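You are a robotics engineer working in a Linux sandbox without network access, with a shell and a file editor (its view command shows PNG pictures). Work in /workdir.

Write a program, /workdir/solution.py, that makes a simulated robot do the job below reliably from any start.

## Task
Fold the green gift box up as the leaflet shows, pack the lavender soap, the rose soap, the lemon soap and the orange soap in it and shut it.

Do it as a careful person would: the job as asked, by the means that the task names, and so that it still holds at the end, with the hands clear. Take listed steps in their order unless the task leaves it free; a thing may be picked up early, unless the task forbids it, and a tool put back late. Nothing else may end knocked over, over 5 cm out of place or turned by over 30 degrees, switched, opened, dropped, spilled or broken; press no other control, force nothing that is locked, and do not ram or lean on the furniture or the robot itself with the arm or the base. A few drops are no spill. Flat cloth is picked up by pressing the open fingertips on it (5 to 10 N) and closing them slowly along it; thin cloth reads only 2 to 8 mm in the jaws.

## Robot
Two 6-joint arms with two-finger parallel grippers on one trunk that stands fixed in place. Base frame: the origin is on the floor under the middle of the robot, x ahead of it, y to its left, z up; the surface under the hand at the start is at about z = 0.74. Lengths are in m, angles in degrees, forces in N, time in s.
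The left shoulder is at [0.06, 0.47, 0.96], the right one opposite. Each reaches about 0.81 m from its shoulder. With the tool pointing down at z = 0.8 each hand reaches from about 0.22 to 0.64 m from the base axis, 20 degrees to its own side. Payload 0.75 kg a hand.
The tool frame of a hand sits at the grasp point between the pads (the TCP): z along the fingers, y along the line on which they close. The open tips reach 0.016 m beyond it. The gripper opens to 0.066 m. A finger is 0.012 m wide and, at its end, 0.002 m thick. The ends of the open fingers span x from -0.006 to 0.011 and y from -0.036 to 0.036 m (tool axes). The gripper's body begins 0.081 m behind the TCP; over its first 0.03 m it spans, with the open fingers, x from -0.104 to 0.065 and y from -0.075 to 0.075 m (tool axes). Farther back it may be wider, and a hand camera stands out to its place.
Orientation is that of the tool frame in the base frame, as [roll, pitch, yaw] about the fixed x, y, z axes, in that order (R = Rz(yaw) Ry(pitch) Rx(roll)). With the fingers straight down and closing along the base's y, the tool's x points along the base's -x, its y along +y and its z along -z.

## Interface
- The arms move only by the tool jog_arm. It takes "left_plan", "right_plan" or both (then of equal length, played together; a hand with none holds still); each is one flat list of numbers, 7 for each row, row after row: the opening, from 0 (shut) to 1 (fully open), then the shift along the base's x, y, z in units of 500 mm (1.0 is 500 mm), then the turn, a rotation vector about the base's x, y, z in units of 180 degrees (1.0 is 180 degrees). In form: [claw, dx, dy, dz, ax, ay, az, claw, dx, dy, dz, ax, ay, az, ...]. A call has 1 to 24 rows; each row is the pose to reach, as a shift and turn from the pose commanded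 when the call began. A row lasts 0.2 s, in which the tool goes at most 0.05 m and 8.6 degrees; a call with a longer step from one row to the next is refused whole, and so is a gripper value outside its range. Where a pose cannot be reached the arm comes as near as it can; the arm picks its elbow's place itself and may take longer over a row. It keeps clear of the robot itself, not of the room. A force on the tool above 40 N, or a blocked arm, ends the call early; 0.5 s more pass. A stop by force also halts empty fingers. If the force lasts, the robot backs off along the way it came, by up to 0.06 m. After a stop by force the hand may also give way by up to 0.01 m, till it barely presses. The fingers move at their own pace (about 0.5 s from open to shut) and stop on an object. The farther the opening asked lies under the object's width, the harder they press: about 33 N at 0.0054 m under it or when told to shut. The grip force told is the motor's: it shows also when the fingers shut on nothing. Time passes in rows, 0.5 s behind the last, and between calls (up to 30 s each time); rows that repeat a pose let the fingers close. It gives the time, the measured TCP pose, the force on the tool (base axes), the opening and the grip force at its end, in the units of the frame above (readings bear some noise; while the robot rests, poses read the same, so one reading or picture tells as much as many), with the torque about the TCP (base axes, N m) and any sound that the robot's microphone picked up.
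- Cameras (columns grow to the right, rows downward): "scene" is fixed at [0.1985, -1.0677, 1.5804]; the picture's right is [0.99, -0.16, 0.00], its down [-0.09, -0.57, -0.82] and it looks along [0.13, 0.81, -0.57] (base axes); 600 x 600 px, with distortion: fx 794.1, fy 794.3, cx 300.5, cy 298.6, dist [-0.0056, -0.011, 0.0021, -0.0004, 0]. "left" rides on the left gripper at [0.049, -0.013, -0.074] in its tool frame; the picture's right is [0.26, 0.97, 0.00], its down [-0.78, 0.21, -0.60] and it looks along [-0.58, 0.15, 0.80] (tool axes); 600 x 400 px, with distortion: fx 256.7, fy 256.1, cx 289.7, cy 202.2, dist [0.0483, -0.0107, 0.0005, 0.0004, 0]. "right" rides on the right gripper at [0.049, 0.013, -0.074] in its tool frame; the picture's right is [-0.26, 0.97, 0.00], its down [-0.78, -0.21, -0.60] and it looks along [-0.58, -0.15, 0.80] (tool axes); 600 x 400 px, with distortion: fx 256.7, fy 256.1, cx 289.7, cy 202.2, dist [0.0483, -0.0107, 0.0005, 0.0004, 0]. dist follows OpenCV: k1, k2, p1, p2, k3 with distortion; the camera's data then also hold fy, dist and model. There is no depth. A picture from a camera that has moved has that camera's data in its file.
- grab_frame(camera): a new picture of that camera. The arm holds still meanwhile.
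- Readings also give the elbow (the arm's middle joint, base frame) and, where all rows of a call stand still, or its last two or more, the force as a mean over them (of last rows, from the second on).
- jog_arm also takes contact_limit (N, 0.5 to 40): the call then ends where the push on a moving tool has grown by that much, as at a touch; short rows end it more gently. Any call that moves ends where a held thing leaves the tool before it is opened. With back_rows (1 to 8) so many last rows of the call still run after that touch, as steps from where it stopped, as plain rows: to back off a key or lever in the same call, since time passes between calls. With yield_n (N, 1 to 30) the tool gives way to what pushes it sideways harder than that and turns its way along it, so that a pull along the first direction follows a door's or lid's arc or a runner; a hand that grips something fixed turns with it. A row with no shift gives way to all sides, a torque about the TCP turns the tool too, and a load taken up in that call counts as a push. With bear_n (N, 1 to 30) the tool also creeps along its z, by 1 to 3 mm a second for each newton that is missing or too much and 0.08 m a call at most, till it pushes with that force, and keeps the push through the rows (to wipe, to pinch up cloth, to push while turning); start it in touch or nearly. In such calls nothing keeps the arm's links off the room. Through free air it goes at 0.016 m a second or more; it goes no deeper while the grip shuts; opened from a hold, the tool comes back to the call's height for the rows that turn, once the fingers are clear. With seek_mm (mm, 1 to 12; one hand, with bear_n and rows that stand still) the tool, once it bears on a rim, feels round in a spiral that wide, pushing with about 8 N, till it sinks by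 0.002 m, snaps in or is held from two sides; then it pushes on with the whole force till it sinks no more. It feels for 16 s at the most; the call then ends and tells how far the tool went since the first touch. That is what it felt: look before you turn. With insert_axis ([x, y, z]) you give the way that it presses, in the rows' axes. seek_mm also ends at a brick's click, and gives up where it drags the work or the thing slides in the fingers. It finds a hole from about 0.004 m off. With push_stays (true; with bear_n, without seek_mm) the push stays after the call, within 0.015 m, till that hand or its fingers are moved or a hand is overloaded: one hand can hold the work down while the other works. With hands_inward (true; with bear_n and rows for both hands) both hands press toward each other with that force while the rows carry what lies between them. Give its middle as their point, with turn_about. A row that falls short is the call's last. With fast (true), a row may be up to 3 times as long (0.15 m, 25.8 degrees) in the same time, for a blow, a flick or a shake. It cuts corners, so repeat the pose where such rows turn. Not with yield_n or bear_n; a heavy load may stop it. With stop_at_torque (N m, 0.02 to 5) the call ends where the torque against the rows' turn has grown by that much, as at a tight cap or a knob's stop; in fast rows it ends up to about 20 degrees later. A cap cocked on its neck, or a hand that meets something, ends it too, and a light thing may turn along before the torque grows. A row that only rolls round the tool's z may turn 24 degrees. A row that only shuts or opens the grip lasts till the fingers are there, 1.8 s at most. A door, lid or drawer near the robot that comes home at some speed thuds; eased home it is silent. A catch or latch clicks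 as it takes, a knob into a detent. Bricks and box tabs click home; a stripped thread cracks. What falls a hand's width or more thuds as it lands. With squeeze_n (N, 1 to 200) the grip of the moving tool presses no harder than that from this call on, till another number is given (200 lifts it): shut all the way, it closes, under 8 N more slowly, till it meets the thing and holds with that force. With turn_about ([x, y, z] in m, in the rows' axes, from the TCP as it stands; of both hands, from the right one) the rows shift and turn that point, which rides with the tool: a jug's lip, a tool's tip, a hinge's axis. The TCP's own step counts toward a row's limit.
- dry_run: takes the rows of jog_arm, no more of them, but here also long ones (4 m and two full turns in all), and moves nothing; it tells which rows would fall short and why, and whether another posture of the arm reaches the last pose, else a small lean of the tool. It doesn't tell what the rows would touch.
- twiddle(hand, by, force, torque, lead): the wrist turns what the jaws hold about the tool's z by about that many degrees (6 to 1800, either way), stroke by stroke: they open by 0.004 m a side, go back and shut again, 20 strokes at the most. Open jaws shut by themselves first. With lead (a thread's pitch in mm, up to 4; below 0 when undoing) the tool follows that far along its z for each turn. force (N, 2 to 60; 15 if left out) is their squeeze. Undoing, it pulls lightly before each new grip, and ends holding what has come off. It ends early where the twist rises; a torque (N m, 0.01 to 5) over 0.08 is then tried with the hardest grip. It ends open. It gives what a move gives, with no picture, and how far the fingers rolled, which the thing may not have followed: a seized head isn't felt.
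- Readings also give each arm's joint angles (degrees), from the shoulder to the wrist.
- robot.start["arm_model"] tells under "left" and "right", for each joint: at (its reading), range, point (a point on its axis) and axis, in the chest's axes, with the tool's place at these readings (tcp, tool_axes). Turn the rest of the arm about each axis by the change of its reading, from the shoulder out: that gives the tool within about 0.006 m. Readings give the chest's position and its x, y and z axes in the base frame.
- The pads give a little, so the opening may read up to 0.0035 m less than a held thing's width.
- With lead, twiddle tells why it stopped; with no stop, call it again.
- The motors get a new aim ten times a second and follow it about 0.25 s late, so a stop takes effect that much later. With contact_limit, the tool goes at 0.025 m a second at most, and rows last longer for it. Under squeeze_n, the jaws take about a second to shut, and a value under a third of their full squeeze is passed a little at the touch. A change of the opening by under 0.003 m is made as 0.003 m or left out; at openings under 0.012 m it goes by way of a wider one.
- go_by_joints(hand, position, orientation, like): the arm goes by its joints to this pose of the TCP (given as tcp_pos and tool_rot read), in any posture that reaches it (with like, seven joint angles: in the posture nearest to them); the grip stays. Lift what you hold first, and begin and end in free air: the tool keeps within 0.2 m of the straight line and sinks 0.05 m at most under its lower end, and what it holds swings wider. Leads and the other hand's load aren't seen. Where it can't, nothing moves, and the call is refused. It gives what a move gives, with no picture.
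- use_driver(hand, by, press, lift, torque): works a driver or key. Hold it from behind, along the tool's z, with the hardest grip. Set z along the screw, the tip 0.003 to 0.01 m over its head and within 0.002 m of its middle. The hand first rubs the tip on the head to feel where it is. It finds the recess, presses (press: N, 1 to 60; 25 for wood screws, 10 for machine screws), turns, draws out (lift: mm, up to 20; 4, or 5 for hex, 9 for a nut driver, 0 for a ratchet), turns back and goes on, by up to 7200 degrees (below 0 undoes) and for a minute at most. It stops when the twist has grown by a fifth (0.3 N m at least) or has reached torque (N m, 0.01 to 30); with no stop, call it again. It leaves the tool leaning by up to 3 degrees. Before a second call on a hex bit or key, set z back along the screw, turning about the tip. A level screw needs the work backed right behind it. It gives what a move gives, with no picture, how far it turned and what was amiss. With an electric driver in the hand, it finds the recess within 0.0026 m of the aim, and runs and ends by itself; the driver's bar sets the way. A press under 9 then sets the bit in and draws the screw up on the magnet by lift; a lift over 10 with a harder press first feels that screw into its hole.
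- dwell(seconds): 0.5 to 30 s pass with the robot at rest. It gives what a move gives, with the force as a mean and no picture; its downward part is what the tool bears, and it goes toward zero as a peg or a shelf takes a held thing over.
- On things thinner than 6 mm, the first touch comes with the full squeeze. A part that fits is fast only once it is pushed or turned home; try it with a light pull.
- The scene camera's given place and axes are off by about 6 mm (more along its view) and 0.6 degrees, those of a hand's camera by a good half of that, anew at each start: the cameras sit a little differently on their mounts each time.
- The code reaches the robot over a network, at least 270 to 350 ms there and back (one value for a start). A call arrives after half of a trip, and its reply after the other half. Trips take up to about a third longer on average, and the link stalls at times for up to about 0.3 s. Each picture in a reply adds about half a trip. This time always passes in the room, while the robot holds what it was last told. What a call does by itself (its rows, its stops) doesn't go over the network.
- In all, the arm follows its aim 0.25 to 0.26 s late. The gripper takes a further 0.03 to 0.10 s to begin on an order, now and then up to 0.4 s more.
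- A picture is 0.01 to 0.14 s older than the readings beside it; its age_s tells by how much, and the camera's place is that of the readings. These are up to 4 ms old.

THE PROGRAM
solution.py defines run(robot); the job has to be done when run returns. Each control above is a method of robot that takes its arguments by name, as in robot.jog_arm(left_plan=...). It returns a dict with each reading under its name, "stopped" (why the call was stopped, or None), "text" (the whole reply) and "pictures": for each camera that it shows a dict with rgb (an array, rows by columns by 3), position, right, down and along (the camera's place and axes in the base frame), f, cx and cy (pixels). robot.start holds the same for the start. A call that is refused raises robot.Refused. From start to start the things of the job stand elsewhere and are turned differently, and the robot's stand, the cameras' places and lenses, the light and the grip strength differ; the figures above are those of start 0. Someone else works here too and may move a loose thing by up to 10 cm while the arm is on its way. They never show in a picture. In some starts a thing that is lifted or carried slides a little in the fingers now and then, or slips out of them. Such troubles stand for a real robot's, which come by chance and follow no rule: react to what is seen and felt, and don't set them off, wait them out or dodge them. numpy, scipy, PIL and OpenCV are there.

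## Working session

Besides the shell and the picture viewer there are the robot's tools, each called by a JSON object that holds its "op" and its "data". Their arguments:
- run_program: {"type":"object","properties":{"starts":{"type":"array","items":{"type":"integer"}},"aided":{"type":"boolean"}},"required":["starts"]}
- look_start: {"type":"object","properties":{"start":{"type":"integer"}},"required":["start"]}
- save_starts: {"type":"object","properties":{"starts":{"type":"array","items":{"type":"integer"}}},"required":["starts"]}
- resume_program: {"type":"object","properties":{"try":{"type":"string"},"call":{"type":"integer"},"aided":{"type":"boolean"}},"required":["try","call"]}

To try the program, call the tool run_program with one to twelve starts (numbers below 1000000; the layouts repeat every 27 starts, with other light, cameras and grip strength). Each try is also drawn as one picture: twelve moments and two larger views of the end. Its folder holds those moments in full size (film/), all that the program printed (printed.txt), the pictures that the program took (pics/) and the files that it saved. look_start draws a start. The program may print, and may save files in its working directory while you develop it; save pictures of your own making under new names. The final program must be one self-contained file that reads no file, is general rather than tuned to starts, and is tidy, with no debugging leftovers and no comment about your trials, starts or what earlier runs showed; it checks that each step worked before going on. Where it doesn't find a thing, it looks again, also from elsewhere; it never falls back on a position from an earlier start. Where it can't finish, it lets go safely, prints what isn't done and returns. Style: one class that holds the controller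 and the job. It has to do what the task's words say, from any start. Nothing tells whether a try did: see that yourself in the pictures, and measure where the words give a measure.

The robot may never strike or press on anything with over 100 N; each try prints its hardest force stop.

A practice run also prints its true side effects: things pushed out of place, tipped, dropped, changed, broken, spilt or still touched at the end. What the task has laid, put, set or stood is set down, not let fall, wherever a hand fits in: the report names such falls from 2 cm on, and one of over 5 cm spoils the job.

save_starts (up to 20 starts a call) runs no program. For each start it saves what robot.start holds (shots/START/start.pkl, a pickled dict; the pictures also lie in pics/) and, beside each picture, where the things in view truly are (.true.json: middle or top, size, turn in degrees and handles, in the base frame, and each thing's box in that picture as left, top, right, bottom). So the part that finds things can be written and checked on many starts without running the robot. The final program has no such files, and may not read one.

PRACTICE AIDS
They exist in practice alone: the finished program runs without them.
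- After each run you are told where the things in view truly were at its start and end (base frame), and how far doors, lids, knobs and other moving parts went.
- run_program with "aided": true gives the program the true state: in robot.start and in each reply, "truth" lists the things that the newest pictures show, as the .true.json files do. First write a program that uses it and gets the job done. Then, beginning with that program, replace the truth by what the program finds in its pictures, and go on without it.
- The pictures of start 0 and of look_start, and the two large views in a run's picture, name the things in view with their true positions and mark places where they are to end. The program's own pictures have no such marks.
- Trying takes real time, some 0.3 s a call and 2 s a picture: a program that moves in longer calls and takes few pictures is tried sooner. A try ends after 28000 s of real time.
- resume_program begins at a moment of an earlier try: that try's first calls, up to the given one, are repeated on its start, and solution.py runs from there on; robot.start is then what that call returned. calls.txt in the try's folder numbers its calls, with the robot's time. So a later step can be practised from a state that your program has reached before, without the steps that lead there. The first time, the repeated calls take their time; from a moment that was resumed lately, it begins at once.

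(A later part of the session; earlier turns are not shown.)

```bash
cd /workdir; cat src/e_fold.py
```

```text
    # ---------------------------------------------------------------- the tray

    def beside(self, name, hand, heading, back, shift=(0, 0)):
        """For work at a crease: poses of the outer fingertip by its distance out from the crease, its height and its
        lean away from it; and where that fingertip is in the same terms."""
        hinge, way = (np.array(vector, float) for vector in PANELS[name][1:3])
        hinge, outer = hinge + shift, np.sign(way @ [-sin(heading), cos(heading)])

        def pose(out, z, lean, opening=OPEN, finger=1):
            return self.pose((*(hinge + out * way), z), heading, outer * lean, back, opening=opening, finger=finger * outer)

        def where(finger=1):
            tip = self.local(self.tip(hand, finger * outer))
            return np.array([(tip[:2] - hinge) @ way, tip[2] - 4.5 * abs(sin(back))])
        return pose, where

    def pry(self, name, width, lifter, pose, where, force, height):
        """Drags the free edge of a flat panel up by friction, so far that its crease keeps it off the table."""
        holder = OTHER[lifter]
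        pinning = self.force[holder]
        for _ in range(4):
            self.go(lifter, *self.above(lifter, pose(width + 10, 50, 6), 50), pose(width + 10, 50, 6), pace=30)
            self.look(lifter)
            out = yawed(self.box[2]) @ [*PANELS[name][2], 0]
            self.go(lifter, pose(width + 8, 8, 6), pace=12)
            self.go(lifter, pose(width + 5, 0, 6), pose(width, 0, 6), pace=4, force=-2 * UP)
            self.move({}, forces={lifter: -3 * UP - force * out, holder: pinning + 0.5 * force * out})
            self.note("preload", lifter, where)
            edge, top = where(), 0
            if abs(edge[0] - width) < 12:
                self.box[:2] += (edge[0] + 3 - width) * out[:2]
                for z in np.arange(1, 14) * height / 5:
                    angle = np.degrees(np.arcsin(min(z, top + height / 4) / width))
                    along, across = cos(angle) * out + sin(angle) * UP, cos(angle) * UP - sin(angle) * out
                    self.go(lifter, pose(width * cos(angle) - 3, z, 6 + angle / 4), pace=4, force=90 / width * across - force * along)
                    self.note(round(z), lifter, where)
                    tip = where() - [0, min(edge[1], 2)]
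                    if np.linalg.norm(tip) < 0.65 * width:
                        break
                    top = tip[1]
                    if top > height:
                        break
            self.move({lifter: [pose(width + 12, max(where()[1], top) + 6, 14)]}, 10, forces={lifter: 0 * UP, holder: pinning})
            if top > 0.82 * height:
                return
        raise RuntimeError(f"the {name} does not come off the table")

    def fold_over(self, name, width, most, seconds, depth=np.inf):
        """Lifts a panel off the table, folds it over and holds it so, while the other hand pins the panel that it hangs
        on. The fingertip aims at the most angle, and presses on until it is down to the depth."""
        hinge, way = (np.array(vector, float) for vector in PANELS[name][1:3])
        lifter, heading, back, apart, lean, force, middle = STANCES[PANELS[name][2]]
        holder, on_lid = OTHER[lifter], PANELS[name][0] == "lid"
        if on_lid:
            self.bring((*middle, 8) - 205 * yawed(8)[:, 1], (22, 25, 6), ROCKED)
        else:
            self.bring((*middle, 8), (60 if lifter == "right" else 25, 35, 5))
        pose, where = self.beside(name, lifter, heading, back)
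        self.hold(holder, hinge - apart * way, lean, force)
        goal = middle - on_lid * 205 * yawed(self.box[2])[:2, 1]
        if self.angles[name] < 10:
            self.draw(holder, goal)
            self.pry(name, width, lifter, pose, where, 16, 19.4)
        self.draw(holder, goal)
        self.go(lifter, *self.above(lifter, pose(width + 12, 50, 6), 50), pose(width + 12, 50, 6), pace=25)
        self.look(lifter, [{name: max(self.angles[name], 7)}])
        self.go(lifter, pose(width + 9, 8, 14), pace=12)
        self.go(lifter, pose(width + 6, -1, 14), pose(width - 11, -1, 16), pace=6)
        self.note("under", lifter, where)
        size = width / 48.5
        low = [(33, 3, 17), (29, 10, 20), (23, 16, 23), (14, 22, 25), (4, 25, 27), (-6, 26, 29)]
        self.move({lifter: [pose(out * size, z * size, tilt) for out, z, tilt in low]}, 6,
                  forces={holder: yawed(self.box[2]) @ [*(4 * way), -force]})
        self.note("up", lifter, where)
        radius = 30 * size ** 0.5
        arc = [pose(radius * cos(angle), 1.5 + radius * sin(angle), min(36, angle / 4), 100 - angle / 3) for angle in np.linspace(120, most, 4)]
        self.move({lifter: arc}, 6, forces={holder: -0.9 * force * UP})
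        self.note("arc", lifter, where)
        for push in range(2, 15, 2):
            if where()[1] > depth:
                self.bear(push, lifter)
                self.note(push, lifter, where)
        self.wait(seconds)
        self.go(lifter, *arc[-2::-1], pose(0, 35 * size, 26), pose(22, width - 5, 20), pose(25, width + 30, 14), pace=10, force=0 * UP)
        self.look(lifter, self.guesses(name))
        self.release(holder)
        self.survey()

    def guesses(self, name):
        """The states in which a panel may be found after it has been folded over."""
        ears = [ear for ear, (parent, *_) in PANELS.items() if parent == name]
        return [{name: angle, **dict.fromkeys(ears, bent)} for angle, bent in [(85, -20)] * len(ears[:1]) + [(86, 0), (48, 0), (5, 0)]]

    def fold_side(self, side):
        self.fold_over(side + " side", 48.5, 168 if side == "right" else 160, 20)

    def fold_ears(self, end):
        """Turns the two front or back ears in, pushing low down so that the sides stay upright."""
        hand, way, radius, most = ("right", -1, 46, 135) if end == "front" else ("left", 1, 43, 140)
        self.bring((388, 5, 8), (14, 15, 7))
        if self.locked:
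            self.lean_on_front(0)
        else:
            self.hold(OTHER[hand], (0, -100 * way), (0, -25 * way, 0), 15)
        for side, sign in (("right", 1), ("left", -1)):
            def push(angle, z=None):
                share = np.clip(angle / 150, 0, 1)
                point = (sign * (89 - radius * sin(angle)), way * (73.2 + radius * cos(angle)), z or np.interp(angle, (75, 150), (15, 9)))
                return self.pose(point, -90 * way, sign * way * (8 - 23 * share), 18 + 8 * share, opening=OPEN - 56 * share, finger=sign * way)
            name = f"{side} {end} ear"
            if self.angles[name] > 78:
                continue
            self.go(hand, *self.above(hand, push(-35, 80), 90), pace=30)
            self.look(hand, [{name: self.angles[name]}], 4)
            start = min(self.angles[name], 0) - 35
            self.go(hand, push(start, 60), push(start), pace=15)
            self.go(hand, *map(push, np.linspace(start + 20, most, 12)))
            self.note("in", hand)
            self.wait(10)
            self.go(hand, *map(push, (120, 100, 80, 55)), push(50, 80), pace=10)
            self.angles[name] = 85
            if end == "back":
                nudge = ((112, 80), (112, 32), (83, 32), (105, 32), (105, 80))
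                self.go(hand, *(self.pose((sign * u, 55, z), -90, sign * 12, 18, opening=OPEN, finger=sign) for u, z in nudge), pace=15)
        self.release(OTHER[hand])
        self.look(hand, self.ear_guesses(end), 4)
        self.survey(self.ear_guesses(end))

    def ear_guesses(self, end):
        return [{f"left {end} ear": left, f"right {end} ear": right} for left in (85, 0) for right in (85, 0)]

    def over_front(self, pose, *turns):
        """The poses in which the inner fingertip has rolled the inner wall so far over the upright front wall."""
        for turn in turns:
            lean, ahead = np.interp(turn, (90, 135), (35, 22)), 4 * min(turn / 90, 1)
            out = -6.75 * sin(turn / 2) - 35 * sin(turn) + 1.5 * cos(turn)
            z = 49.75 + 6.75 * cos(turn / 2) + 35 * cos(turn) + 1.5 * sin(turn)
            yield pose(out - ahead, z - ahead * sin(turn) * 2, lean, 55 if turn < 100 else (10 - out) / cos(lean), -1)

    def up_front(self, pose):
        """The way on which the inner fingertip pushes the creased front wall upright and begins to roll it over."""
        rise = [pose(84 * cos(angle), 84 * sin(angle), 35, 55, -1) for angle in (50, 65, 80)]
        return [pose(76, 52, 35, 55, -1), *rise, *self.over_front(pose, 5, 30, 55, 75)]

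    def raise_front(self):
        """Lifts the front wall off the table, and creases it and its top against the ears."""
        pose, where = self.beside("front wall", "right", 0, 0)
        self.bring((392, 10, 8), (18, 20, 8))
        self.hold("left", (-5, 35), (0, 38, 0), 18)
        self.pry("inner wall", 70, "right", *self.beside("inner wall", "right", 0, 0, (0, 23.5)), 14, 43)
        self.go("right", pose(116, 25, 48), pose(114, 8, 48), pose(110, -1, 48), pace=12)
        under = ((85, -1, 49), (72, 0, 50), (58, 0, 50), (42, 2, 50), (37, 13, 48), (32, 22, 45), (25, 30, 40), (13, 37, 30), (0, 39, 22), (-10, 40, 20))
        for step in under:
            self.go("right", pose(*step))
            self.note(step, "right", where)
        self.go("right", pose(20, 45, 30), pose(55, 55, 30), pose(75, 80, 30), pose(80, 110, 35), pose(80, 95, 35, 55, -1), pace=14)
        self.go("right", *self.up_front(pose))
        self.note("creased", "right", lambda: where(-1))
        self.wait(5)
        self.go("right", *self.over_front(pose, 55, 30), pose(20, 90, 35, 55, -1), pose(70, 90, 35, 55, -1), pace=12)
        self.draw("left", (402, -10))
        self.release("left")
        self.survey(FRONT_GUESSES[1:])

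    def persist(self, pose, **options):
        """Takes the right hand to a pose although its fingers lose and regain their hold on the way. After each such
        stop the left hand takes up its push again."""
        holding, push = self.target("left"), self.force["left"]
        for stops in range(6):
            try:
                if stops:
                    self.go("left", holding, force=push)
                return self.go("right", pose, pace=6, **options)
            except RuntimeError as trouble:
                if "left the tool" not in str(trouble):
                    raise

    def roll_front(self):
        """Rolls the inner wall down over the ears and pinches it, while the left hand keeps the sides upright."""
        def astride(z, opening):
            frame = self.pose((0, 0, 0), -90, 0, 58)[1]
            return self.world((0, 73.2, z)) - frame @ [19, 0, -34], frame, opening
        pose, where = self.beside("front wall", "right", 0, 8, (45, 0))
        self.bring((402, -10, 8), (14, 16, 9))
        self.clicked = False
        self.move({"left": self.above("left", astride(80, OPEN)) + [astride(80, OPEN)],
                   "right": self.above("right", pose(75, 100, 35, 55, -1))}, 25)
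        self.look("right", moved=4)
        self.look("left", moved=1)
        self.go("left", astride(52, OPEN), pace=6)
        self.bear(12, "left")
        self.go("left", astride(48, 48), pace=6)
        self.note("closed", "left")
        if self.angles["wall top"] + self.angles["inner wall"] > 60:
            self.go("right", pose(55, 50, 35, 55), pose(45, 33, 35, 55), pose(1, 34, 30, 52))
            way = [(-40, 44, 8, 41), (-39, 32, -6, 41), (-37, 23, -10, 41)]
        else:
            self.go("right", *self.up_front(pose), *self.over_front(pose, 95, 115, 130))
            way = [(-37, 22, 5, 43)]
        for step in way + [(-33, 18, -8, 37), (-27, 14, -10, 29), (-21, 13, -10, 22), (-15, 13, -8, 15)]:
            self.persist(pose(*step, -1))
            self.note((round(self.width("right"), 1), self.reading["right_gripper_force"]), "right", lambda: where(-1))
        self.persist(self.pinch(15), squeeze_n=200)
        self.note((round(self.width("right"), 1), self.reading["right_gripper_force"]), "right", lambda: where(-1))
        if not 5 < self.width("right") < 13:
            raise RuntimeError("the inner wall is not down")
        self.release("left")
        self.angles.update({"front wall": 90, "wall top": 68, "inner wall": 112})

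    def pinch(self, z, opening=0, out=0, lean=0):
        """The right hand's pose about the right part of the front wall."""
        return self.pose((45, -72.5 - out, z), 0, -lean, opening=opening)

    def seat_tabs(self):
        """The left hand presses on the top of the wall, while the right one works the tabs over their slots."""
        self.persist(self.pinch(self.local(self.tip("right"))[2] - 4, lean=2), squeeze_n=9, force=-3 * UP)
        self.note((round(self.width("right"), 1), self.reading["right_gripper_force"]), "right")
        self.go("left", self.pose((-55, 50, 100), -90, -3, 24, OPEN), self.pose((-68, 10, 92), -90, -17, 16, OPEN), pace=25)
        self.look("left", moved=4)
        pinched = self.target("right")[:2]
        for v, force in ((-70.5, 15), (-68, 18), (-73, 18)):
            self.go("left", self.pose((-62, v, 66), -90, -26, 17), pace=15, force=0 * UP)
            self.note("over", "left")
            self.go("left", self.pose((-62, v, 54), -90, -26, 17), pace=6)
            self.bear(force, "left")
            self.note("pressed", "left")
            for opening, squeeze in ((16, 200), (0, 7), (16, 200), (0, 14)):
                self.persist((*pinched, opening), squeeze_n=squeeze)
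                self.note((round(self.width("right"), 1), self.reading["right_gripper_force"]), "left")
                if self.clicked:
                    return
        raise RuntimeError("the tabs do not click")

    def lean_on_front(self, along):
        """Lays the edges of the right hand's shut fingers across the top of the front wall, and presses."""
        frame = self.pose((0, 0, 0), 90, 0, 58)[1]
        down = self.world((along, -71, 52)) - frame @ [13, 0, -8], frame, 0
        self.go("right", *self.above("right", down, 85), self.shifted(down, 20), pace=25)
        self.go("right", down, pace=6)
        self.bear(14, "right")
        self.note("leant", "right")

    def tuck_front(self):
        """Folds the inner wall down, clicks its tabs in and presses them home."""
        self.roll_front()
        self.seat_tabs()
        self.persist(self.pinch(22, 45), force=0 * UP, squeeze_n=200)
        self.go("right", self.pinch(36, 45, 3, 18), self.pinch(58, 45, 10, 30), self.pinch(80, 45, 49, 30), pace=12)
        self.go("right", self.pose((85, -160, 85), 20, 0, 10), self.pose((70, -140, 80), 90, 0, 35), pace=25)
        self.note("left it", "left")
        self.lean_on_front(55)
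        self.release("left")
        self.release("right")
        self.rest()
        self.home()
        self.survey(FRONT_GUESSES)

    def is_tray(self):
        """Whether the tabs have clicked and the front wall stays up; if so, the tray's creases are square for good."""
        if self.clicked and self.angles["front wall"] > 82 and self.angles["inner wall"] > 70:
            self.locked = {*FRONT_GUESSES[0], *(f"{side} {part}" for side in HANDS for part in ("side", "front ear"))}
            self.angles.update(dict.fromkeys(self.locked, 90))
        return bool(self.locked)

    # ---------------------------------------------------------------- the lid

    def raise_back(self):
        """Folds the back wall by rolling the tray over onto it, while the lid lies on the table. The crease then keeps
        the tray rocked back."""
        self.bring((397, 100, 8), (14, 14, 8), self.angles["base"])
        self.grasp("left")
        self.steer("left", self.box, 95)
        self.note("rolled", "left")
        self.bear(6, "left")
        self.wait(15)
        self.note("held", "left")
        self.steer("left", self.box, ROCKED)
        self.steer("left", (385, -170, 8), ROCKED)
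        self.let_go("left")
        self.angles.update(BACK_GUESSES[0])
        self.survey(BACK_GUESSES)

    def fold_on_lid(self, name):
        """Folds a wing nearly flat onto the lid, so that it springs back to a right angle; or creases the flap."""
        if self.angles["base"] < 15:
            self.raise_back()
        self.fold_over(name, 40, *((122, 0.5) if name == "lid flap" else (160, 20, 14)))

    def on_lid(self, wall, lid, along, height=-1.5):
        frame, shift = folded({"back wall": wall, "lid": lid})["lid"]
        return frame @ [0, 124.75 + along, height] + shift

    def shut(self):
        """The left hand brings the back wall up and the lid over; the right one tucks the flap in and presses the lid down."""
        def push(wall, lid, along, lean=45):
            return self.pose(self.on_lid(wall, lid, along, -3.5), 0, lean, opening=60, finger=-1)

        def stop(v, z):
            return self.pose((0, v, z), 90, 0, 45)

        def cup(lid, flap, lift=0):
            upper = self.on_lid(90, lid, 112, -1.5 - lift)
            lower = self.on_lid(90, lid, 143 + 22 * cos(flap) + 1.5 * sin(flap), 22 * sin(flap) - 1.5 * cos(flap) - lift)
            gap = (upper - lower)[1:]
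            return self.pose(upper, 0, -bearing(gap), opening=np.linalg.norm(gap), finger=1)
        rest = self.angles["back wall"]
        self.move({"right": self.above("right", stop(-95, 60), 80) + [stop(-95, 20)],
                   "left": self.above("left", push(rest, 0, 240, 50), 215) + [push(rest, 0, 240, 50), push(rest - 12, 0, 190, 60)]}, 25)
        self.move({"right": [stop(-81, 18)], "left": [push(rest - 10, 0, 118, 62)]}, 12)
        for step in ((60, 2, 112, 55), (80, 4, 100), (88, 4, 42), (90, 20, 42), (90, 40, 42), (90, 52, 42), (90, 62, 42)):
            self.go("left", push(*step), pace=10)
            self.note(step, "left", lambda: self.local(self.tip("left", -1))[1:])
        self.angles.update({"back wall": 90, "lid": 58})
        self.go("right", stop(-130, 40), stop(-150, 150), cup(55, 45, 25), pace=25)
        self.snap("scene", "right")
        for step in ((62, 45), (69, 50), (70, 80), (70, 112), (76, 110), (80, 105)):
            self.go("right", cup(*step), pace=6)
            self.note(step, "right", lambda: self.local(self.tip("right", -1))[1:])
        for lid, lean, opening in ((80, 0, 60), (85, 15, 50), (88, 15, 50)):
            self.go("right", self.pose(self.on_lid(90, lid, 120), 0, lean, opening=opening, finger=1), pace=6)
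            self.note(lid, "right", lambda: self.local(self.tip("right", 1))[1:])
        for force in range(2, 13, 2):
            if self.local(self.tip("right", 1))[2] > 54.5:
                self.bear(force, "right")
                self.note(force, "right", lambda: self.local(self.tip("right", 1))[1:])
        self.wait(15)
        tcp, frame, _ = self.tool("left")
        self.go("left", (tcp - 40 * frame[:, 2], frame, 60), pace=10)
        self.release("right")
        self.survey(LID_GUESSES)
```

```bash
cd /workdir; cat src/f_job.py src/z_aid.py; cat dev/build.sh dev/strip.py dev/s.sh
```

```text
    # ---------------------------------------------------------------- the job

    def begin(self):
        """Looks at the blank from all round, which finds it and the errors of the joints and cameras."""
        self.home()
        views = []
        for spots in LOW_LOOKOUTS + LOOKOUTS[::-1]:
            self.rest(spots)
            views += [self.grab(hand) for hand in HANDS]
        views.append(self.grab("scene"))
        for hand in HANDS:
            self.sight_fingers(hand, views)
        self.search(views[-7:])
        self.calibrated = self.explain(views, (), 30, 0.08)
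        self.views = views
        for view in views[-1:] + views[-7:-1]:
            self.soaps.update(self.soaps_in(view))
        self.survey(soaps=SOAPS)

    def steps(self):
        """The job: for each step what it is, how it is done, what shows that it is done, and what it may have left."""
        def least(angle, *names):
            return lambda: min(self.angles[name] for name in names) > angle

        def ears(end):
            return f"turn the {end} ears in", partial(self.fold_ears, end), least(78, *self.ear_guesses(end)[0]), self.ear_guesses(end)
        yield "find the box and the soaps", self.begin, lambda: self.calibrated and len(self.soaps) == len(SOAPS), ()
        yield "lay the soaps aside", self.clear_room, lambda: len(self.soaps) == len(SOAPS) and not self.in_the_way(), ()
        for side in HANDS[::-1]:
            yield f"fold the {side} side up", partial(self.fold_side, side), least(73, side + " side"), self.guesses(side + " side")
        yield ears("front")
        yield ears("back")
        yield "fold the front wall up", self.raise_front, least(35, "front wall"), FRONT_GUESSES[1:]
        yield "fold the inner wall down", self.tuck_front, self.is_tray, FRONT_GUESSES
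        yield ears("back")
        yield "fold the back wall up", self.raise_back, least(28, "back wall"), BACK_GUESSES
        for name, angle in (("right lid wing", 87), ("left lid wing", 87), ("lid flap", 36), ("right lid wing", 84), ("left lid wing", 84)):
            guesses = [{**guess, "base": base} for guess in self.guesses(name) for base in (38, 0)]
            yield f"fold the {name}", partial(self.fold_on_lid, name), least(angle, name), guesses
        yield "set the tray down", partial(self.bring, *PACKING), partial(self.lies_at, *PACKING), BACK_GUESSES[:2]
        yield "pack the soaps", self.pack_soaps, lambda: all(map(self.is_packed, SOAPS)), BACK_GUESSES[:2]
        yield "shut the lid", self.shut, least(80, "back wall", "lid"), LID_GUESSES

    def achieve(self, what, step, done, guesses):
        """Does a step, and again where it did not work; tells whether it is done. After any trouble it looks first."""
        troubled = False
        for _ in range(TRIES):
            try:
                if troubled and self.calibrated:
                    self.survey(guesses)
                troubled = False
                if not done():
                    step()
                if done():
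                    return True
            except RuntimeError as trouble:
                print(f"Trying to {what}: {trouble}")
                self.recover()
                troubled = True
        return False

    def work(self):
        steps = list(self.steps())
        for count, step in enumerate(steps):
            if not self.achieve(*step):
                self.recover()
                print("Not done: " + "; ".join(what for what, *_ in steps[count:]))
                return
        print("The box is folded, packed and shut.")


def run(robot):
    GiftBoxPacker(robot).work()


import json,builtins,pickle,glob,os,time,traceback
def print(*a): builtins.print(*a,file=open('log.txt','a')) if not os.environ.get('FAKE') else builtins.print(*a)
np.set_printoptions(precision=0,suppress=True,linewidth=200)
def short(n): return ''.join(w[0] for w in n.split())
def vec(v): return ','.join('%d'%round(x) for x in v)
class Aid(GiftBoxPacker):
    kept=0; tang={}; noted={}; tsoap={}; pics=[]
    def truth(s):
        for t in s.reading.get('truth',[]):
            if t['name'].endswith('soap') and 'centre' in t and 'goal' not in t['name']: s.tsoap={**s.tsoap,t['name'][:-5]:t}
        T={t['name'][15:]:t for t in s.reading.get('truth',[]) if 'gift' in t['name']}
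        s.tang=ang={**s.tang,**{k:t['now'] for k,t in T.items() if 'now' in t},**({'base':T[''].get('tilt') or 0} if '' in T else {})}
        F=folded(ang); A=[];B=[]
        for k,t in T.items():
            if 'pivot' in t and k in('front wall','back wall','left side','right side','lid','lid flap','inner wall'):
                R,sh=F[k]; A.append((R@[*PANELS[k][1],0]+sh)[:2]); B.append(np.array(t['pivot'][:2])*1000)
        if '' in T: A.append(F['base'][1][:2]); B.append(np.array(T['']['centre'][:2])*1000)
        if len(A)<3: return s.box,ang,None
        A=np.array(A)@[1,1j]; B=np.array(B)@[1,1j]; r=np.sum((B-B.mean())*np.conj(A-A.mean())); r/=abs(r); c=B.mean()-r*A.mean()
        return np.array([c.real,c.imag,np.degrees(np.angle(r))]),ang,None
    def explain(s,views,guesses,moved,limit):
        pre=(s.state.copy(),s.doubt.copy(),dict(s.angles),set(s.locked))
        ok=GiftBoxPacker.explain(s,views,guesses,moved,limit); s.kept+=1
        if 'truth' in s.reading: s.reading={**s.reading,'truth':s.robot.last.get('truth',s.reading['truth'])}
        box,ang,tilt=s.truth(); st,_,an=(s.state,0,s.angles) if ok else s.fits[int(np.argmin(s.mis))]
        pickle.dump(dict(views=[(v['camera'],{**v['picture'],'rgb':cv2.imencode('.png',v['picture']['rgb'])[1]},v['joints']) for v in views],args=(guesses,moved,limit),pre=pre,white=s.white,chain=s.chain,truth=(box,ang,tilt)),open('v%03d.pkl'%s.kept,'wb'))
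        print('LOOK' if ok else 'BAD',s.kept,''.join(v['camera'][0] for v in views),vec(st[BOX]),'err',vec(st[BOX]-box),'mis','/'.join('%.2f'%m for m in s.mis).replace('0.','.'),' '.join(f'{short(k)}={an.get(k,0):.0f}/{ang.get(k,0):.0f}' for k in PANELS if k not in s.locked and max(abs(an.get(k,0)),abs(ang.get(k,0)))>3),'tilt %s'%tilt if tilt else '')
        return ok
    def sinfo(s,k):
        t=s.tsoap.get(k); p=s.soaps.get(k)
        if p is None: return k[:3]+' unseen'+(' true %s'%vec([*np.array(t['centre'])*1000,t['yaw'],t['tilt']]) if t else '')
        return k[:3]+' '+vec(p)+('(%s)'%vec([*(p[:2]-np.array(t['centre'][:2])*1000),(p[2]-t['yaw']+90)%180-90]) if t else '')
    def note(s,tag=None,h=None,finger=0,misfits=None,fits=None,survey=None,soap=None,learnt=None):
        if learnt:
            e,t=learnt
            if e@t@e>9: print('   learn',np.round(e,1).tolist(),'chi %.0f'%(e@t@e))
            return
        if misfits: s.mis,s.fits=misfits,fits; return
        if os.environ.get('FAKE'): return
        if 'truth' in s.reading: s.reading={**s.reading,'truth':s.robot.last.get('truth',s.reading['truth'])}
        box,ang,tilt=s.truth()
        if soap: print('   soap',s.sinfo(soap)); return
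        if survey is not None:
            o=' '.join(s.sinfo(k) for k in SOAPS)
            if s.stage<2 or s.stage>13: print('   soaps',o)
            return
        ch={k:v for k,v in ang.items() if abs(v-s.noted.get(k,0))>1.9}; s.noted={**s.noted,**ch}
        g=s.target(h)[0]; p=s.tool(h)[0]; o=[h[0].upper(),vec(finger()) if finger else vec((s.tip(h)-[*box[:2],TABLE])@yawed(box[2])),'lag',vec((p-g)@yawed(box[2]))]
        F=[np.linalg.norm(s.reading[k+'_wrist_force']) for k in HANDS]
        if max(F)>33: o+=['F',vec(F)]
        print('  ',str(tag).replace(' ',''),*o,'d',vec(np.r_[(box[:2]-s.box[:2])@yawed(box[2])[:2,:2],box[2]-s.box[2]]),' '.join(f'{short(k)}={v:.0f}' for k,v in ch.items()),'tilt %s'%tilt if tilt else '')
    def call(s,control,**k):
        GiftBoxPacker.call(s,control,**k)
        if s.reading.get('stopped'): print('   STOP',s.reading['stopped'][11:75],'F',[vec(s.reading[h+'_wrist_force']) for h in HANDS])
        if 'short' in s.reading['text']: print('   SHORT',[l for l in s.reading['text'].split('\n') if 'short' in l][0][:400])
    def home(s):
        if s.stage>0: print('   home',*[vec(s.tool(h)[0]-s.target(h)[0])+' '+str(np.degrees(s.joints(h)-s.goal[h]).round(1).tolist()) for h in HANDS])
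        GiftBoxPacker.home(s)
    def recover(s):
        print('RECOVER t',s.reading['time_s'],'|'.join(l.split(', line ')[1].split('\n')[0].replace(', in ',':') for l in traceback.format_tb(__import__('sys').exc_info()[2])[1:5])); s.snap(); GiftBoxPacker.recover(s)
    def snap(s,*cams):
        for c in cams or ('scene',): s.robot.grab_frame(camera=c)
class Ear:
    def __init__(s,r): s.r=r; s.last=s.start=r.start; s.Refused=r.Refused; s.seen=set()
    def __getattr__(s,n):
        def f(**k):
            s.last=r=getattr(s.r,n)(**k)
            odd={k:v for k,v in r.items() if not k.startswith(('left','right','chest','time','truth','text','pictures','stopped','taken','stops'))}
            if odd: print('      HEARD',n,str(odd)[:200])
            return r
        return f
def run(robot):
    robot=Ear(robot); t0=time.time()
    if robot.start['time_s']>0:
        for f in sorted(glob.glob('/workdir/runs/*/st_%.1f.pkl'%robot.start['time_s']))[::-1]:
            d=pickle.load(open(f,'rb'))
            if np.abs(np.array(d['at'])-robot.start['left_joint angles']).max()<.3: break
        s=Aid.__new__(Aid); s.__dict__=d; s.robot=robot; s.reading=robot.start
    else:
        s=Aid(robot); s.stage=0
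    for step in list(s.steps())[s.stage:LAST]:
        print('==',s.stage,step[0])
        try: ok=s.achieve(*step)
        except Exception: print(traceback.format_exc()[-900:]); break
        if not ok: print('FAILED',step[0]); break
        s.stage+=1; s.snap(); s.wait(.5); s.at=s.reading['left_joint angles']
        print('== saved',s.stage,'t',s.reading['time_s'],'real %d'%(time.time()-t0))
        pickle.dump({k:(v[:2] if k=='views' else v) for k,v in s.__dict__.items() if k not in('robot','reading')},open('st_%.1f.pkl'%s.reading['time_s'],'wb'))
    else: print('ALL DONE')
cd /workdir
if [ "$1" = final ]; then cat src/[a-y]_*.py | python3 dev/strip.py > solution.py; else (cat src/*.py; echo "LAST=${1:-99}; TRIES=${2:-4}") > solution.py; fi
python3 -m py_compile solution.py
import sys,re
out=[l for l in sys.stdin.read().split('\n') if not re.match(r'\s*self\.(note|snap)\(',l)]
t='\n'.join(out)
assert 'self.note' not in t and 'self.snap' not in t
sys.stdout.write(t.rstrip('\n')+'\n')
# s.sh RUN [pattern] [cols]: key lines of all starts
cd /workdir; for d in runs/$1*; do echo "#### $d"; grep -E "${2:-^(BAD|Trying|RECOVER|FAILED|While|Looking|ALL|Traceback|== saved|.*Error|.*HEARD)}" $d/log.txt | cut -c1-${3:-170}; done
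```

```bash
cd /workdir; cat src/c_see.py; cat dev/ed.py dev/rs.sh; ls runs | tail -20; cp -r src dev/src_ctx12_start
```

```text
    # ---------------------------------------------------------------- the pictures

    @property
    def box(self):
        return self.state[BOX]

    def world(self, points, box=None):
        x, y, yaw = self.box if box is None else box
        return np.asarray(points, float) @ yawed(yaw).T + [x, y, TABLE]

    def local(self, points):
        return (np.asarray(points, float) - [*self.box[:2], TABLE]) @ yawed(self.box[2])

    def cast(self, picture):
        """A camera's colour cast, from a picture that shows mostly the table."""
        pixels = picture["rgb"][picture["rgb"].max(2) < 253].astype(float)
        logs = np.log(pixels[pixels.min(1) >= np.percentile(pixels.min(1), 85)] + 8)
        return np.median(logs - logs[:, 1:2], 0)

    def grab(self, camera):
        """A new picture with what is needed of it: its tints, where it shows card or bare table, and the card's edges."""
        picture = self.robot.grab_frame(camera=camera)["pictures"][camera]
        image = cv2.GaussianBlur(picture["rgb"].astype(np.float32), (0, 0), 0.8)
        logs, light, peak = np.log(image + 8), image.min(2), image.max(2)
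        level, tint = np.percentile(light, 93), logs - logs[..., 1:2] - self.white[camera]
        green = ndimage.binary_opening((tint[..., 0] < -0.3) & (tint[..., 2] < -0.1), np.ones((3, 3)))
        bare = (np.abs(tint).max(2) < 0.13) & (light > 0.4 * level) | (peak > 250) & (light > 200)
        view = dict(camera=camera, picture=picture, green=green, bare=bare, place=np.array(picture["position"]) * 1000,
                    tint=(tint[..., 0] + 1j * tint[..., 2]) * (peak > 0.3 * level),
                    axes=rot(log(np.c_[picture["right"], picture["down"], picture["along"]])),
                    joints=self.joints(camera) if camera in HANDS else None)
        slope = np.dstack([cv2.Sobel(image[..., 0], cv2.CV_32F, *order) for order in ((1, 0), (0, 1))]) / 8
        steep = np.linalg.norm(slope, axis=2)
        y, x = np.nonzero(ndimage.binary_dilation(green, iterations=4) & (steep > 4))
        at, normal = np.c_[x, y], slope[y, x] / steep[y, x, None]

        def beside(field, distance):
            return ndimage.map_coordinates(field.astype(np.float32), (at + distance * normal).T[::-1], order=1)

        before, here, after = beside(steep, -1), steep[y, x], beside(steep, 1)
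        keep = (here > before) & (here >= after) & (beside(bare, 4) > 0.6) & (beside(green, -4) > 0.6)
        edges = (at + normal * (0.5 * (before - after) / (before - 2 * here + after - 1e-6))[:, None])[keep]
        step = len(edges) // 500 + 1
        view["edges"], view["normals"] = self.rays(view, edges[::step])[:, :2] * picture["f"], normal[keep][::step]
        brown = (tint[..., 0] - 1.7 * tint[..., 2] > 0.4) & (tint[..., 0] > -0.2) & (image[..., 0] > 0.15 * level)
        brown &= ~ndimage.maximum_filter(ndimage.minimum_filter(brown, 11), 19) & ndimage.maximum_filter(green, 11)
        cuts = np.argwhere(brown)[:, ::-1]
        view["cuts"] = self.rays(view, cuts[::len(cuts) // 300 + 1])[:, :2] * picture["f"]
        return view

    def rays(self, view, pixels):
        picture = view["picture"]
        lens = np.array([[picture["f"], 0, picture["cx"]], [0, picture["fy"], picture["cy"]], [0, 0, 1]])
        if not len(pixels):
            return np.zeros((0, 3))
        flat = cv2.undistortPoints(np.asarray(pixels, float)[:, None], lens, np.array(picture["dist"], float))[:, 0]
        return np.c_[flat, np.ones(len(flat))]

    def camera(self, view, state):
        """Where the camera of a view truly was, and its axes."""
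        mount = state[MOUNT[view["camera"]]]
        place, axes = view["place"] + view["axes"] @ mount[:3], view["axes"] @ rot(np.radians(mount[3:]))
        if view["joints"] is not None:
            tcp, frame, _ = self.forward(view["camera"], view["joints"])
            true_tcp, true_frame, _ = self.forward(view["camera"], view["joints"] + np.radians(state[OFFSET[view["camera"]]]))
            turn = true_frame @ frame.T
            place, axes = true_tcp + turn @ (place - tcp), turn @ axes
        return place, axes

    def sample(self, view, field, points):
        """A field's values where a picture shows the given points, and zero where it does not."""
        (place, axes), picture = self.camera(view, self.state), view["picture"]
        x, y, z = np.moveaxis((points - place) @ axes, -1, 0)
        z = np.maximum(z, 1)
        square = np.minimum((x * x + y * y) / (z * z), 3)
        scale = picture["f"] * (1 + square * (picture["dist"][0] + square * picture["dist"][1])) / z
        rows, columns = y * scale + picture["cy"] + 1.5, x * scale + picture["cx"] + 1.5
        return np.pad(field, 1)[np.clip(rows, 0, field.shape[0] + 1).astype(int), np.clip(columns, 0, field.shape[1] + 1).astype(int)]

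    def seen_from(self, view, state, angles):
        """Each panel's turn and shift in the camera's frame."""
        place, axes = self.camera(view, state)
        turn, shift = axes.T @ yawed(state[2]), axes.T @ ([*state[:2], TABLE] - place)
        return {name: (turn @ frame, turn @ origin + shift) for name, (frame, origin) in folded(angles).items()}

    def depths(self, panels, rays):
        """How far ahead each of a camera's rays meets the first panel."""
        first = np.full(len(rays), np.inf)
        for name, (frame, shift) in panels.items():
            planes = SLABS[name][0]
            normals = planes[:, :3] @ frame.T
            rate = normals @ rays.T
            depth = (planes[:, 3] + normals @ shift)[:, None] / (rate + 1e-12)
            enter, leave = np.where(rate < 0, depth, 0).max(0), np.where(rate < 0, np.inf, depth).min(0)
            first = np.minimum(first, np.where(enter < leave, enter, np.inf))
        return first

    def moved(self, panels, owners, points):
        frames, shifts = (np.array(part)[owners] for part in zip(*panels.values()))
        return np.einsum("nij,nj->ni", frames, points) + shifts

    def lines(self, view, panels, kind):
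        """The panels' outline (kind 1) or cut faces (kind 2) as a camera would see them: owner, point, pixel, normal."""
        focus = view["picture"]["f"]
        owners = np.concatenate([np.full(len(SLABS[name][kind]), k) for k, name in enumerate(panels)])
        rim = np.vstack([SLABS[name][kind] for name in panels])
        points, ways = self.moved(panels, owners, rim[:, :3]), self.moved(panels, owners, rim[:, :3] + rim[:, 3:])
        keep = points[:, 2] > 0.45 * np.linalg.norm(points, axis=1)
        owners, rim, points, ways = owners[keep], rim[keep], points[keep], ways[keep]
        rays = points / points[:, 2:]
        normals = np.cross(ways / ways[:, 2:] - rays, UP)
        normals /= np.linalg.norm(normals, axis=1)[:, None] + 1e-12
        if kind == 1:
            ahead, behind = (self.depths(panels, rays + normals * sign * 0.25 / focus) < np.inf for sign in (1, -1))
            normals[ahead] *= -1
            keep = ahead != behind
        else:
            keep = self.depths(panels, rays) > points[:, 2] - 2
        return owners[keep], rim[keep, :3], rays[keep, :2] * focus, normals[keep, :2]

    def matches(self, view, panels, scale):
        """Pairs the edges and cut faces in a picture with the nearest ones of the panels."""
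        found = []
        for kind, seen, facing, worth in ((1, view["edges"], view["normals"], 1), (2, view["cuts"], 0 * view["cuts"], 0.4)):
            owners, points, pixels, normals = self.lines(view, panels, kind)
            if len(pixels) and len(seen):
                stretch = (15 + 2 * scale) * (kind == 1)
                apart, nearest = cKDTree(np.c_[pixels, stretch * normals]).query(np.c_[seen, stretch * facing])
                found.append((seen, owners[nearest], points[nearest], normals[nearest],
                              worth * (apart < 10 + 3 * scale), np.full(len(seen), scale + 2.0 * (kind == 2))))
        return [np.concatenate(part) for part in zip(*found)]

    def fit(self, views, angles, loose, doubt):
        """Fits the state and the loose creases, each with its spread, to the outlines seen."""
        size = len(self.state)
        prior = np.r_[self.state, [angles[name] for name in loose]]
        trust = block_diag(np.linalg.inv(doubt), np.diag(np.array(list(loose.values()), float) ** -2))
        values, indices = prior.copy(), np.arange(len(prior))

        def creases(trial):
            return {**angles, **dict(zip(loose, trial[size:]))}

        for scale in np.repeat((25, 12, 6, 3, 1.5, 1, 1), 2):
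            known, pull = trust.copy(), trust @ (prior - values)
            for view in views:
                matches = self.matches(view, self.seen_from(view, values, creases(values)), scale)
                if not matches:
                    continue
                seen, owners, points, normals, worth, width = matches

                def miss(trial):
                    at = self.moved(self.seen_from(view, trial, creases(trial)), owners, points)
                    return np.sum((seen - at[:, :2] / at[:, 2:] * view["picture"]["f"]) * normals, 1)

                error, slopes = miss(values), np.zeros((len(seen), len(values)))
                for k in np.r_[indices[BOX], indices[MOUNT[view["camera"]]], indices[OFFSET[view["camera"]]], indices[size:]]:
                    slopes[:, k] = (error - miss(values + 0.02 * (indices == k))) / 0.02
                weight = worth / (1 + (error / width) ** 2) ** 2 / (12 * min(scale, 3) ** 2)
                known += slopes.T @ (slopes * weight[:, None])
                pull += slopes.T @ (error * weight)
            values += np.linalg.solve(known, pull)
        return values[:size], np.linalg.inv(known)[:size, :size], creases(values)

    def misfit(self, views, state, angles):
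        """The share of the card's pixels that a state and crease angles do not explain. Green things apart from the
        box and white things inside it do not count."""
        wrong = total = 40
        for view in views:
            y, x = np.mgrid[:view["green"].shape[0]:5, :view["green"].shape[1]:5].reshape(2, -1)
            covered = self.depths(self.seen_from(view, state, angles), self.rays(view, np.c_[x, y])) < np.inf
            for mask, right in ((view["green"], covered), (view["bare"], ~covered)):
                patch = ndimage.label(mask)[0][y, x]
                share = np.bincount(patch, right) / np.maximum(np.bincount(patch), 1)
                amiss = np.sum((patch > 0) & (share[patch] > 0.1) & ~right)
                wrong, total = wrong + amiss, total + amiss
            total += np.sum(covered & view["green"][y, x])
        return wrong / total

    def stray(self, views, state, angles):
        """The share of the cut faces in pictures that lie where the box would have none."""
        apart = [cdist(view["cuts"], self.lines(view, self.seen_from(view, state, angles), 2)[2]).min(1, initial=99) for view in views]
        return np.mean(np.r_[np.concatenate(apart), [0] * 30] > 4)

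    def explain(self, views, guesses, moved, limit):
        """Fits the box to pictures, starting from each guess of some creases in turn, and takes the best fit over if it
        is good enough."""
        doubt = self.doubt + np.diag(np.r_[moved, moved, moved / 4, [0.05] * 12, [0] * 18] ** 2)
        loose = {name: 6 for name, angle in self.angles.items() if abs(angle) > 3 and name not in self.locked}
        fits = [self.fit(views, {**self.angles, **guess}, {**loose, **dict.fromkeys(guess, 12)}, doubt) for guess in guesses or [{}]]
        misfits = [self.misfit(views, state, angles) for state, _, angles in fits]
        self.note(misfits=misfits, fits=fits)
        if min(misfits) < limit:
            scores = [misfit + 0.06 * self.stray(views, state, angles) + 3e-5 * sum(abs(angles[name] - self.angles[name]) for name in PANELS)
                      for misfit, (state, _, angles) in zip(misfits, fits)]
            self.state, self.doubt, self.angles = fits[np.argmin(scores)]
            self.angles["base"] *= self.angles["base"] > 12
        return min(misfits) < limit

    def look(self, hand, guesses=(), moved=6):
        """Measures the box from near by with a hand's camera."""
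        if not self.explain([self.grab(hand)], guesses, moved, 0.25):
            raise RuntimeError("the box is not as it was")

    def search(self, views):
        """Puts the box where on the table its panels cover the most card and the least bare table."""
        points = []
        for name, (frame, shift) in folded(self.angles).items():
            rim = SLABS[name][1][::16, :3]
            points.extend((0.85 * rim + 0.15 * rim.mean(0)) @ frame.T + shift)
        grid, best = np.mgrid[200:620:10, -160:380:10, :1].reshape(3, -1).T, -np.inf
        for yaw in range(-70, 71, 5):
            cloud = self.world(points, (0, 0, yaw)) + grid[:, None]
            score = sum(self.sample(view, view["green"].astype(int) - view["bare"], cloud).sum(1) for view in views)
            if score.max() > best:
                best, self.box[:] = score.max(), (*grid[score.argmax(), :2], yaw)

    def learn(self, miss, noise):
        """Corrects the state by a measurement, given as what any state misses it by. Wild ones are left out."""
        error = miss(self.state)
        slopes = np.array([error - miss(self.state + 0.02 * unit) for unit in np.eye(len(self.state))]).T / 0.02
        trust = np.linalg.inv(slopes @ self.doubt @ slopes.T + noise ** 2 * np.eye(len(error)))
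        self.note(learnt=(error, trust))
        if error @ trust @ error < 25:
            gain = self.doubt @ slopes.T @ trust
            self.state, self.doubt = self.state + gain @ error, self.doubt - gain @ slopes @ self.doubt

    def feel(self, hand, height):
        """Takes in that the lowest corner of a hand's fingers rests on a surface."""
        corners = np.array([(x, sign * (self.width(hand) / 2 + 2), 16) for x in (-1, 8) for sign in (1, -1)])

        def miss(state):
            tcp, frame, _ = self.forward(hand, self.joints(hand) + np.radians(state[OFFSET[hand]]))
            return np.array([TABLE + height - tcp[2] - (corners @ frame[2]).min()])
        self.learn(miss, 1)

    def sight_fingers(self, hand, views):
        """Takes in where a hand's camera sees the corners of its open fingertips."""
        view = next(view for view in views if view["camera"] == hand)
        light = np.max([other["picture"]["rgb"].max(2) for other in views if other["camera"] == hand], 0)
        light, picture = cv2.GaussianBlur(light.astype(np.float32), (0, 0), 0.8), view["picture"]
        for sign in (1, -1):
            def ray(state):
                tcp, frame, _ = self.forward(hand, view["joints"] + np.radians(state[OFFSET[hand]]))
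                place, axes = self.camera(view, state)
                point = (tcp + frame @ [8.3, sign * 33.7, 16] - place) @ axes
                return point[:2] / point[2]
            x, y = (ray(self.state) * picture["f"] + [picture["cx"] - 35, picture["cy"] - 35]).astype(int)
            patch = light[y:y + 70, x:x + 70]
            dark = np.argwhere(ndimage.binary_opening(patch < 1.3 * np.percentile(patch, 10) + 12))[:, ::-1] + [x, y]
            ahead = dark @ [-sign * (1 if (sign < 0) == (hand == "left") else 0.3), -1]
            seen = self.rays(view, [dark[np.argsort(-ahead)[:3]].mean(0)])[0, :2]
            self.learn(lambda state: (seen - ray(state)) * picture["f"], 1.5)

    def soaps_in(self, view, floor=0):
        """The x, y and yaw of each soap that a picture shows whole: two ends of its colour that span its size."""
        (place, axes), found = self.camera(view, self.state), {}
        for name, (colour, _) in SOAPS.items():
            ratio = view["tint"] / colour
            patches = ndimage.label(ndimage.binary_opening((ratio.real > 0.5) & (np.abs(np.angle(ratio, deg=True)) < 15)))[0]
            sizes, ends, best = np.bincount(patches.ravel()), [], 7
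            for label in [label for label in np.argsort(-sizes)[:9] if label and sizes[label] > 25]:
                rays = self.rays(view, np.argwhere(patches == label)[:, ::-1]) @ axes.T
                if rays[:, 2].max() < -0.3:
                    ends.append((place + rays * (TABLE + floor + 9 - place[2]) / rays[:, 2:])[:, :2].astype(np.float32))
            for one, other in itertools.combinations(ends, 2):
                centre, size, yaw = cv2.minAreaRect(np.vstack([one, other]))
                between = yawed(yaw)[:2, :2].T @ (one.mean(0) - other.mean(0))
                if abs(between[1]) > abs(between[0]):
                    size, between, yaw = size[::-1], between[::-1], yaw + 90
                flanks = np.abs(yawed(yaw)[:2, :2].T @ (centre - place[:2])) * 18 / (place[2] - TABLE - floor - 9)
                miss = np.abs(size - 0.85 * flanks - (59, 39)).max()
                if miss < best and 40 < abs(between[0]) < 58 and abs(between[1]) < 5:
                    best, found[name] = miss, np.array([*centre, (yaw + 90) % 180 - 90])
        return found

import glob
def sub(a,b,f=None):
    F=[g for g in ([f] if f else sorted(glob.glob('/workdir/src/*.py'))) if a in open(g).read()]
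    n=sum(open(g).read().count(a) for g in F)
    if n!=1: print('!! %d matches:'%n,a[:90]); return
    t=open(F[0]).read(); open(F[0],'w').write(t.replace(a,b))
def method(name,new):
    """replace a whole method (up to the next def or section comment)"""
    import re
    for g in sorted(glob.glob('/workdir/src/[a-y]*.py')):
        t=open(g).read(); m=re.search(r'^    def %s\(self.*?(?=^    def |^    # ---|^    @|^def |\Z)'%name,t,re.S|re.M)
        if m:
            old=m.group(0); tail=old[len(old.rstrip('\n')):]
            open(g,'w').write(t[:m.start()]+(new.strip('\n')+tail if new else '')+t[m.end():]); return
    print('!! no method',name)
# rs.sh RUN STAGE: resume call numbers
cd /workdir; for d in runs/$1*; do t=$(grep "== saved $2 " $d/log.txt | awk '{print $5}'); [ -n "$t" ] && echo $d $(grep " $(printf %.1f $t) s dwell" $d/calls.txt); done
058_start5
058_start7
059_start0
059_start14
059_start20
059_start24
059_start3
059_start9
060_start0
060_start14
060_start24
060_start26
060_start3
060_start9
061_start14
061_start17
061_start24
061_start26
061_start3
061_start9
```

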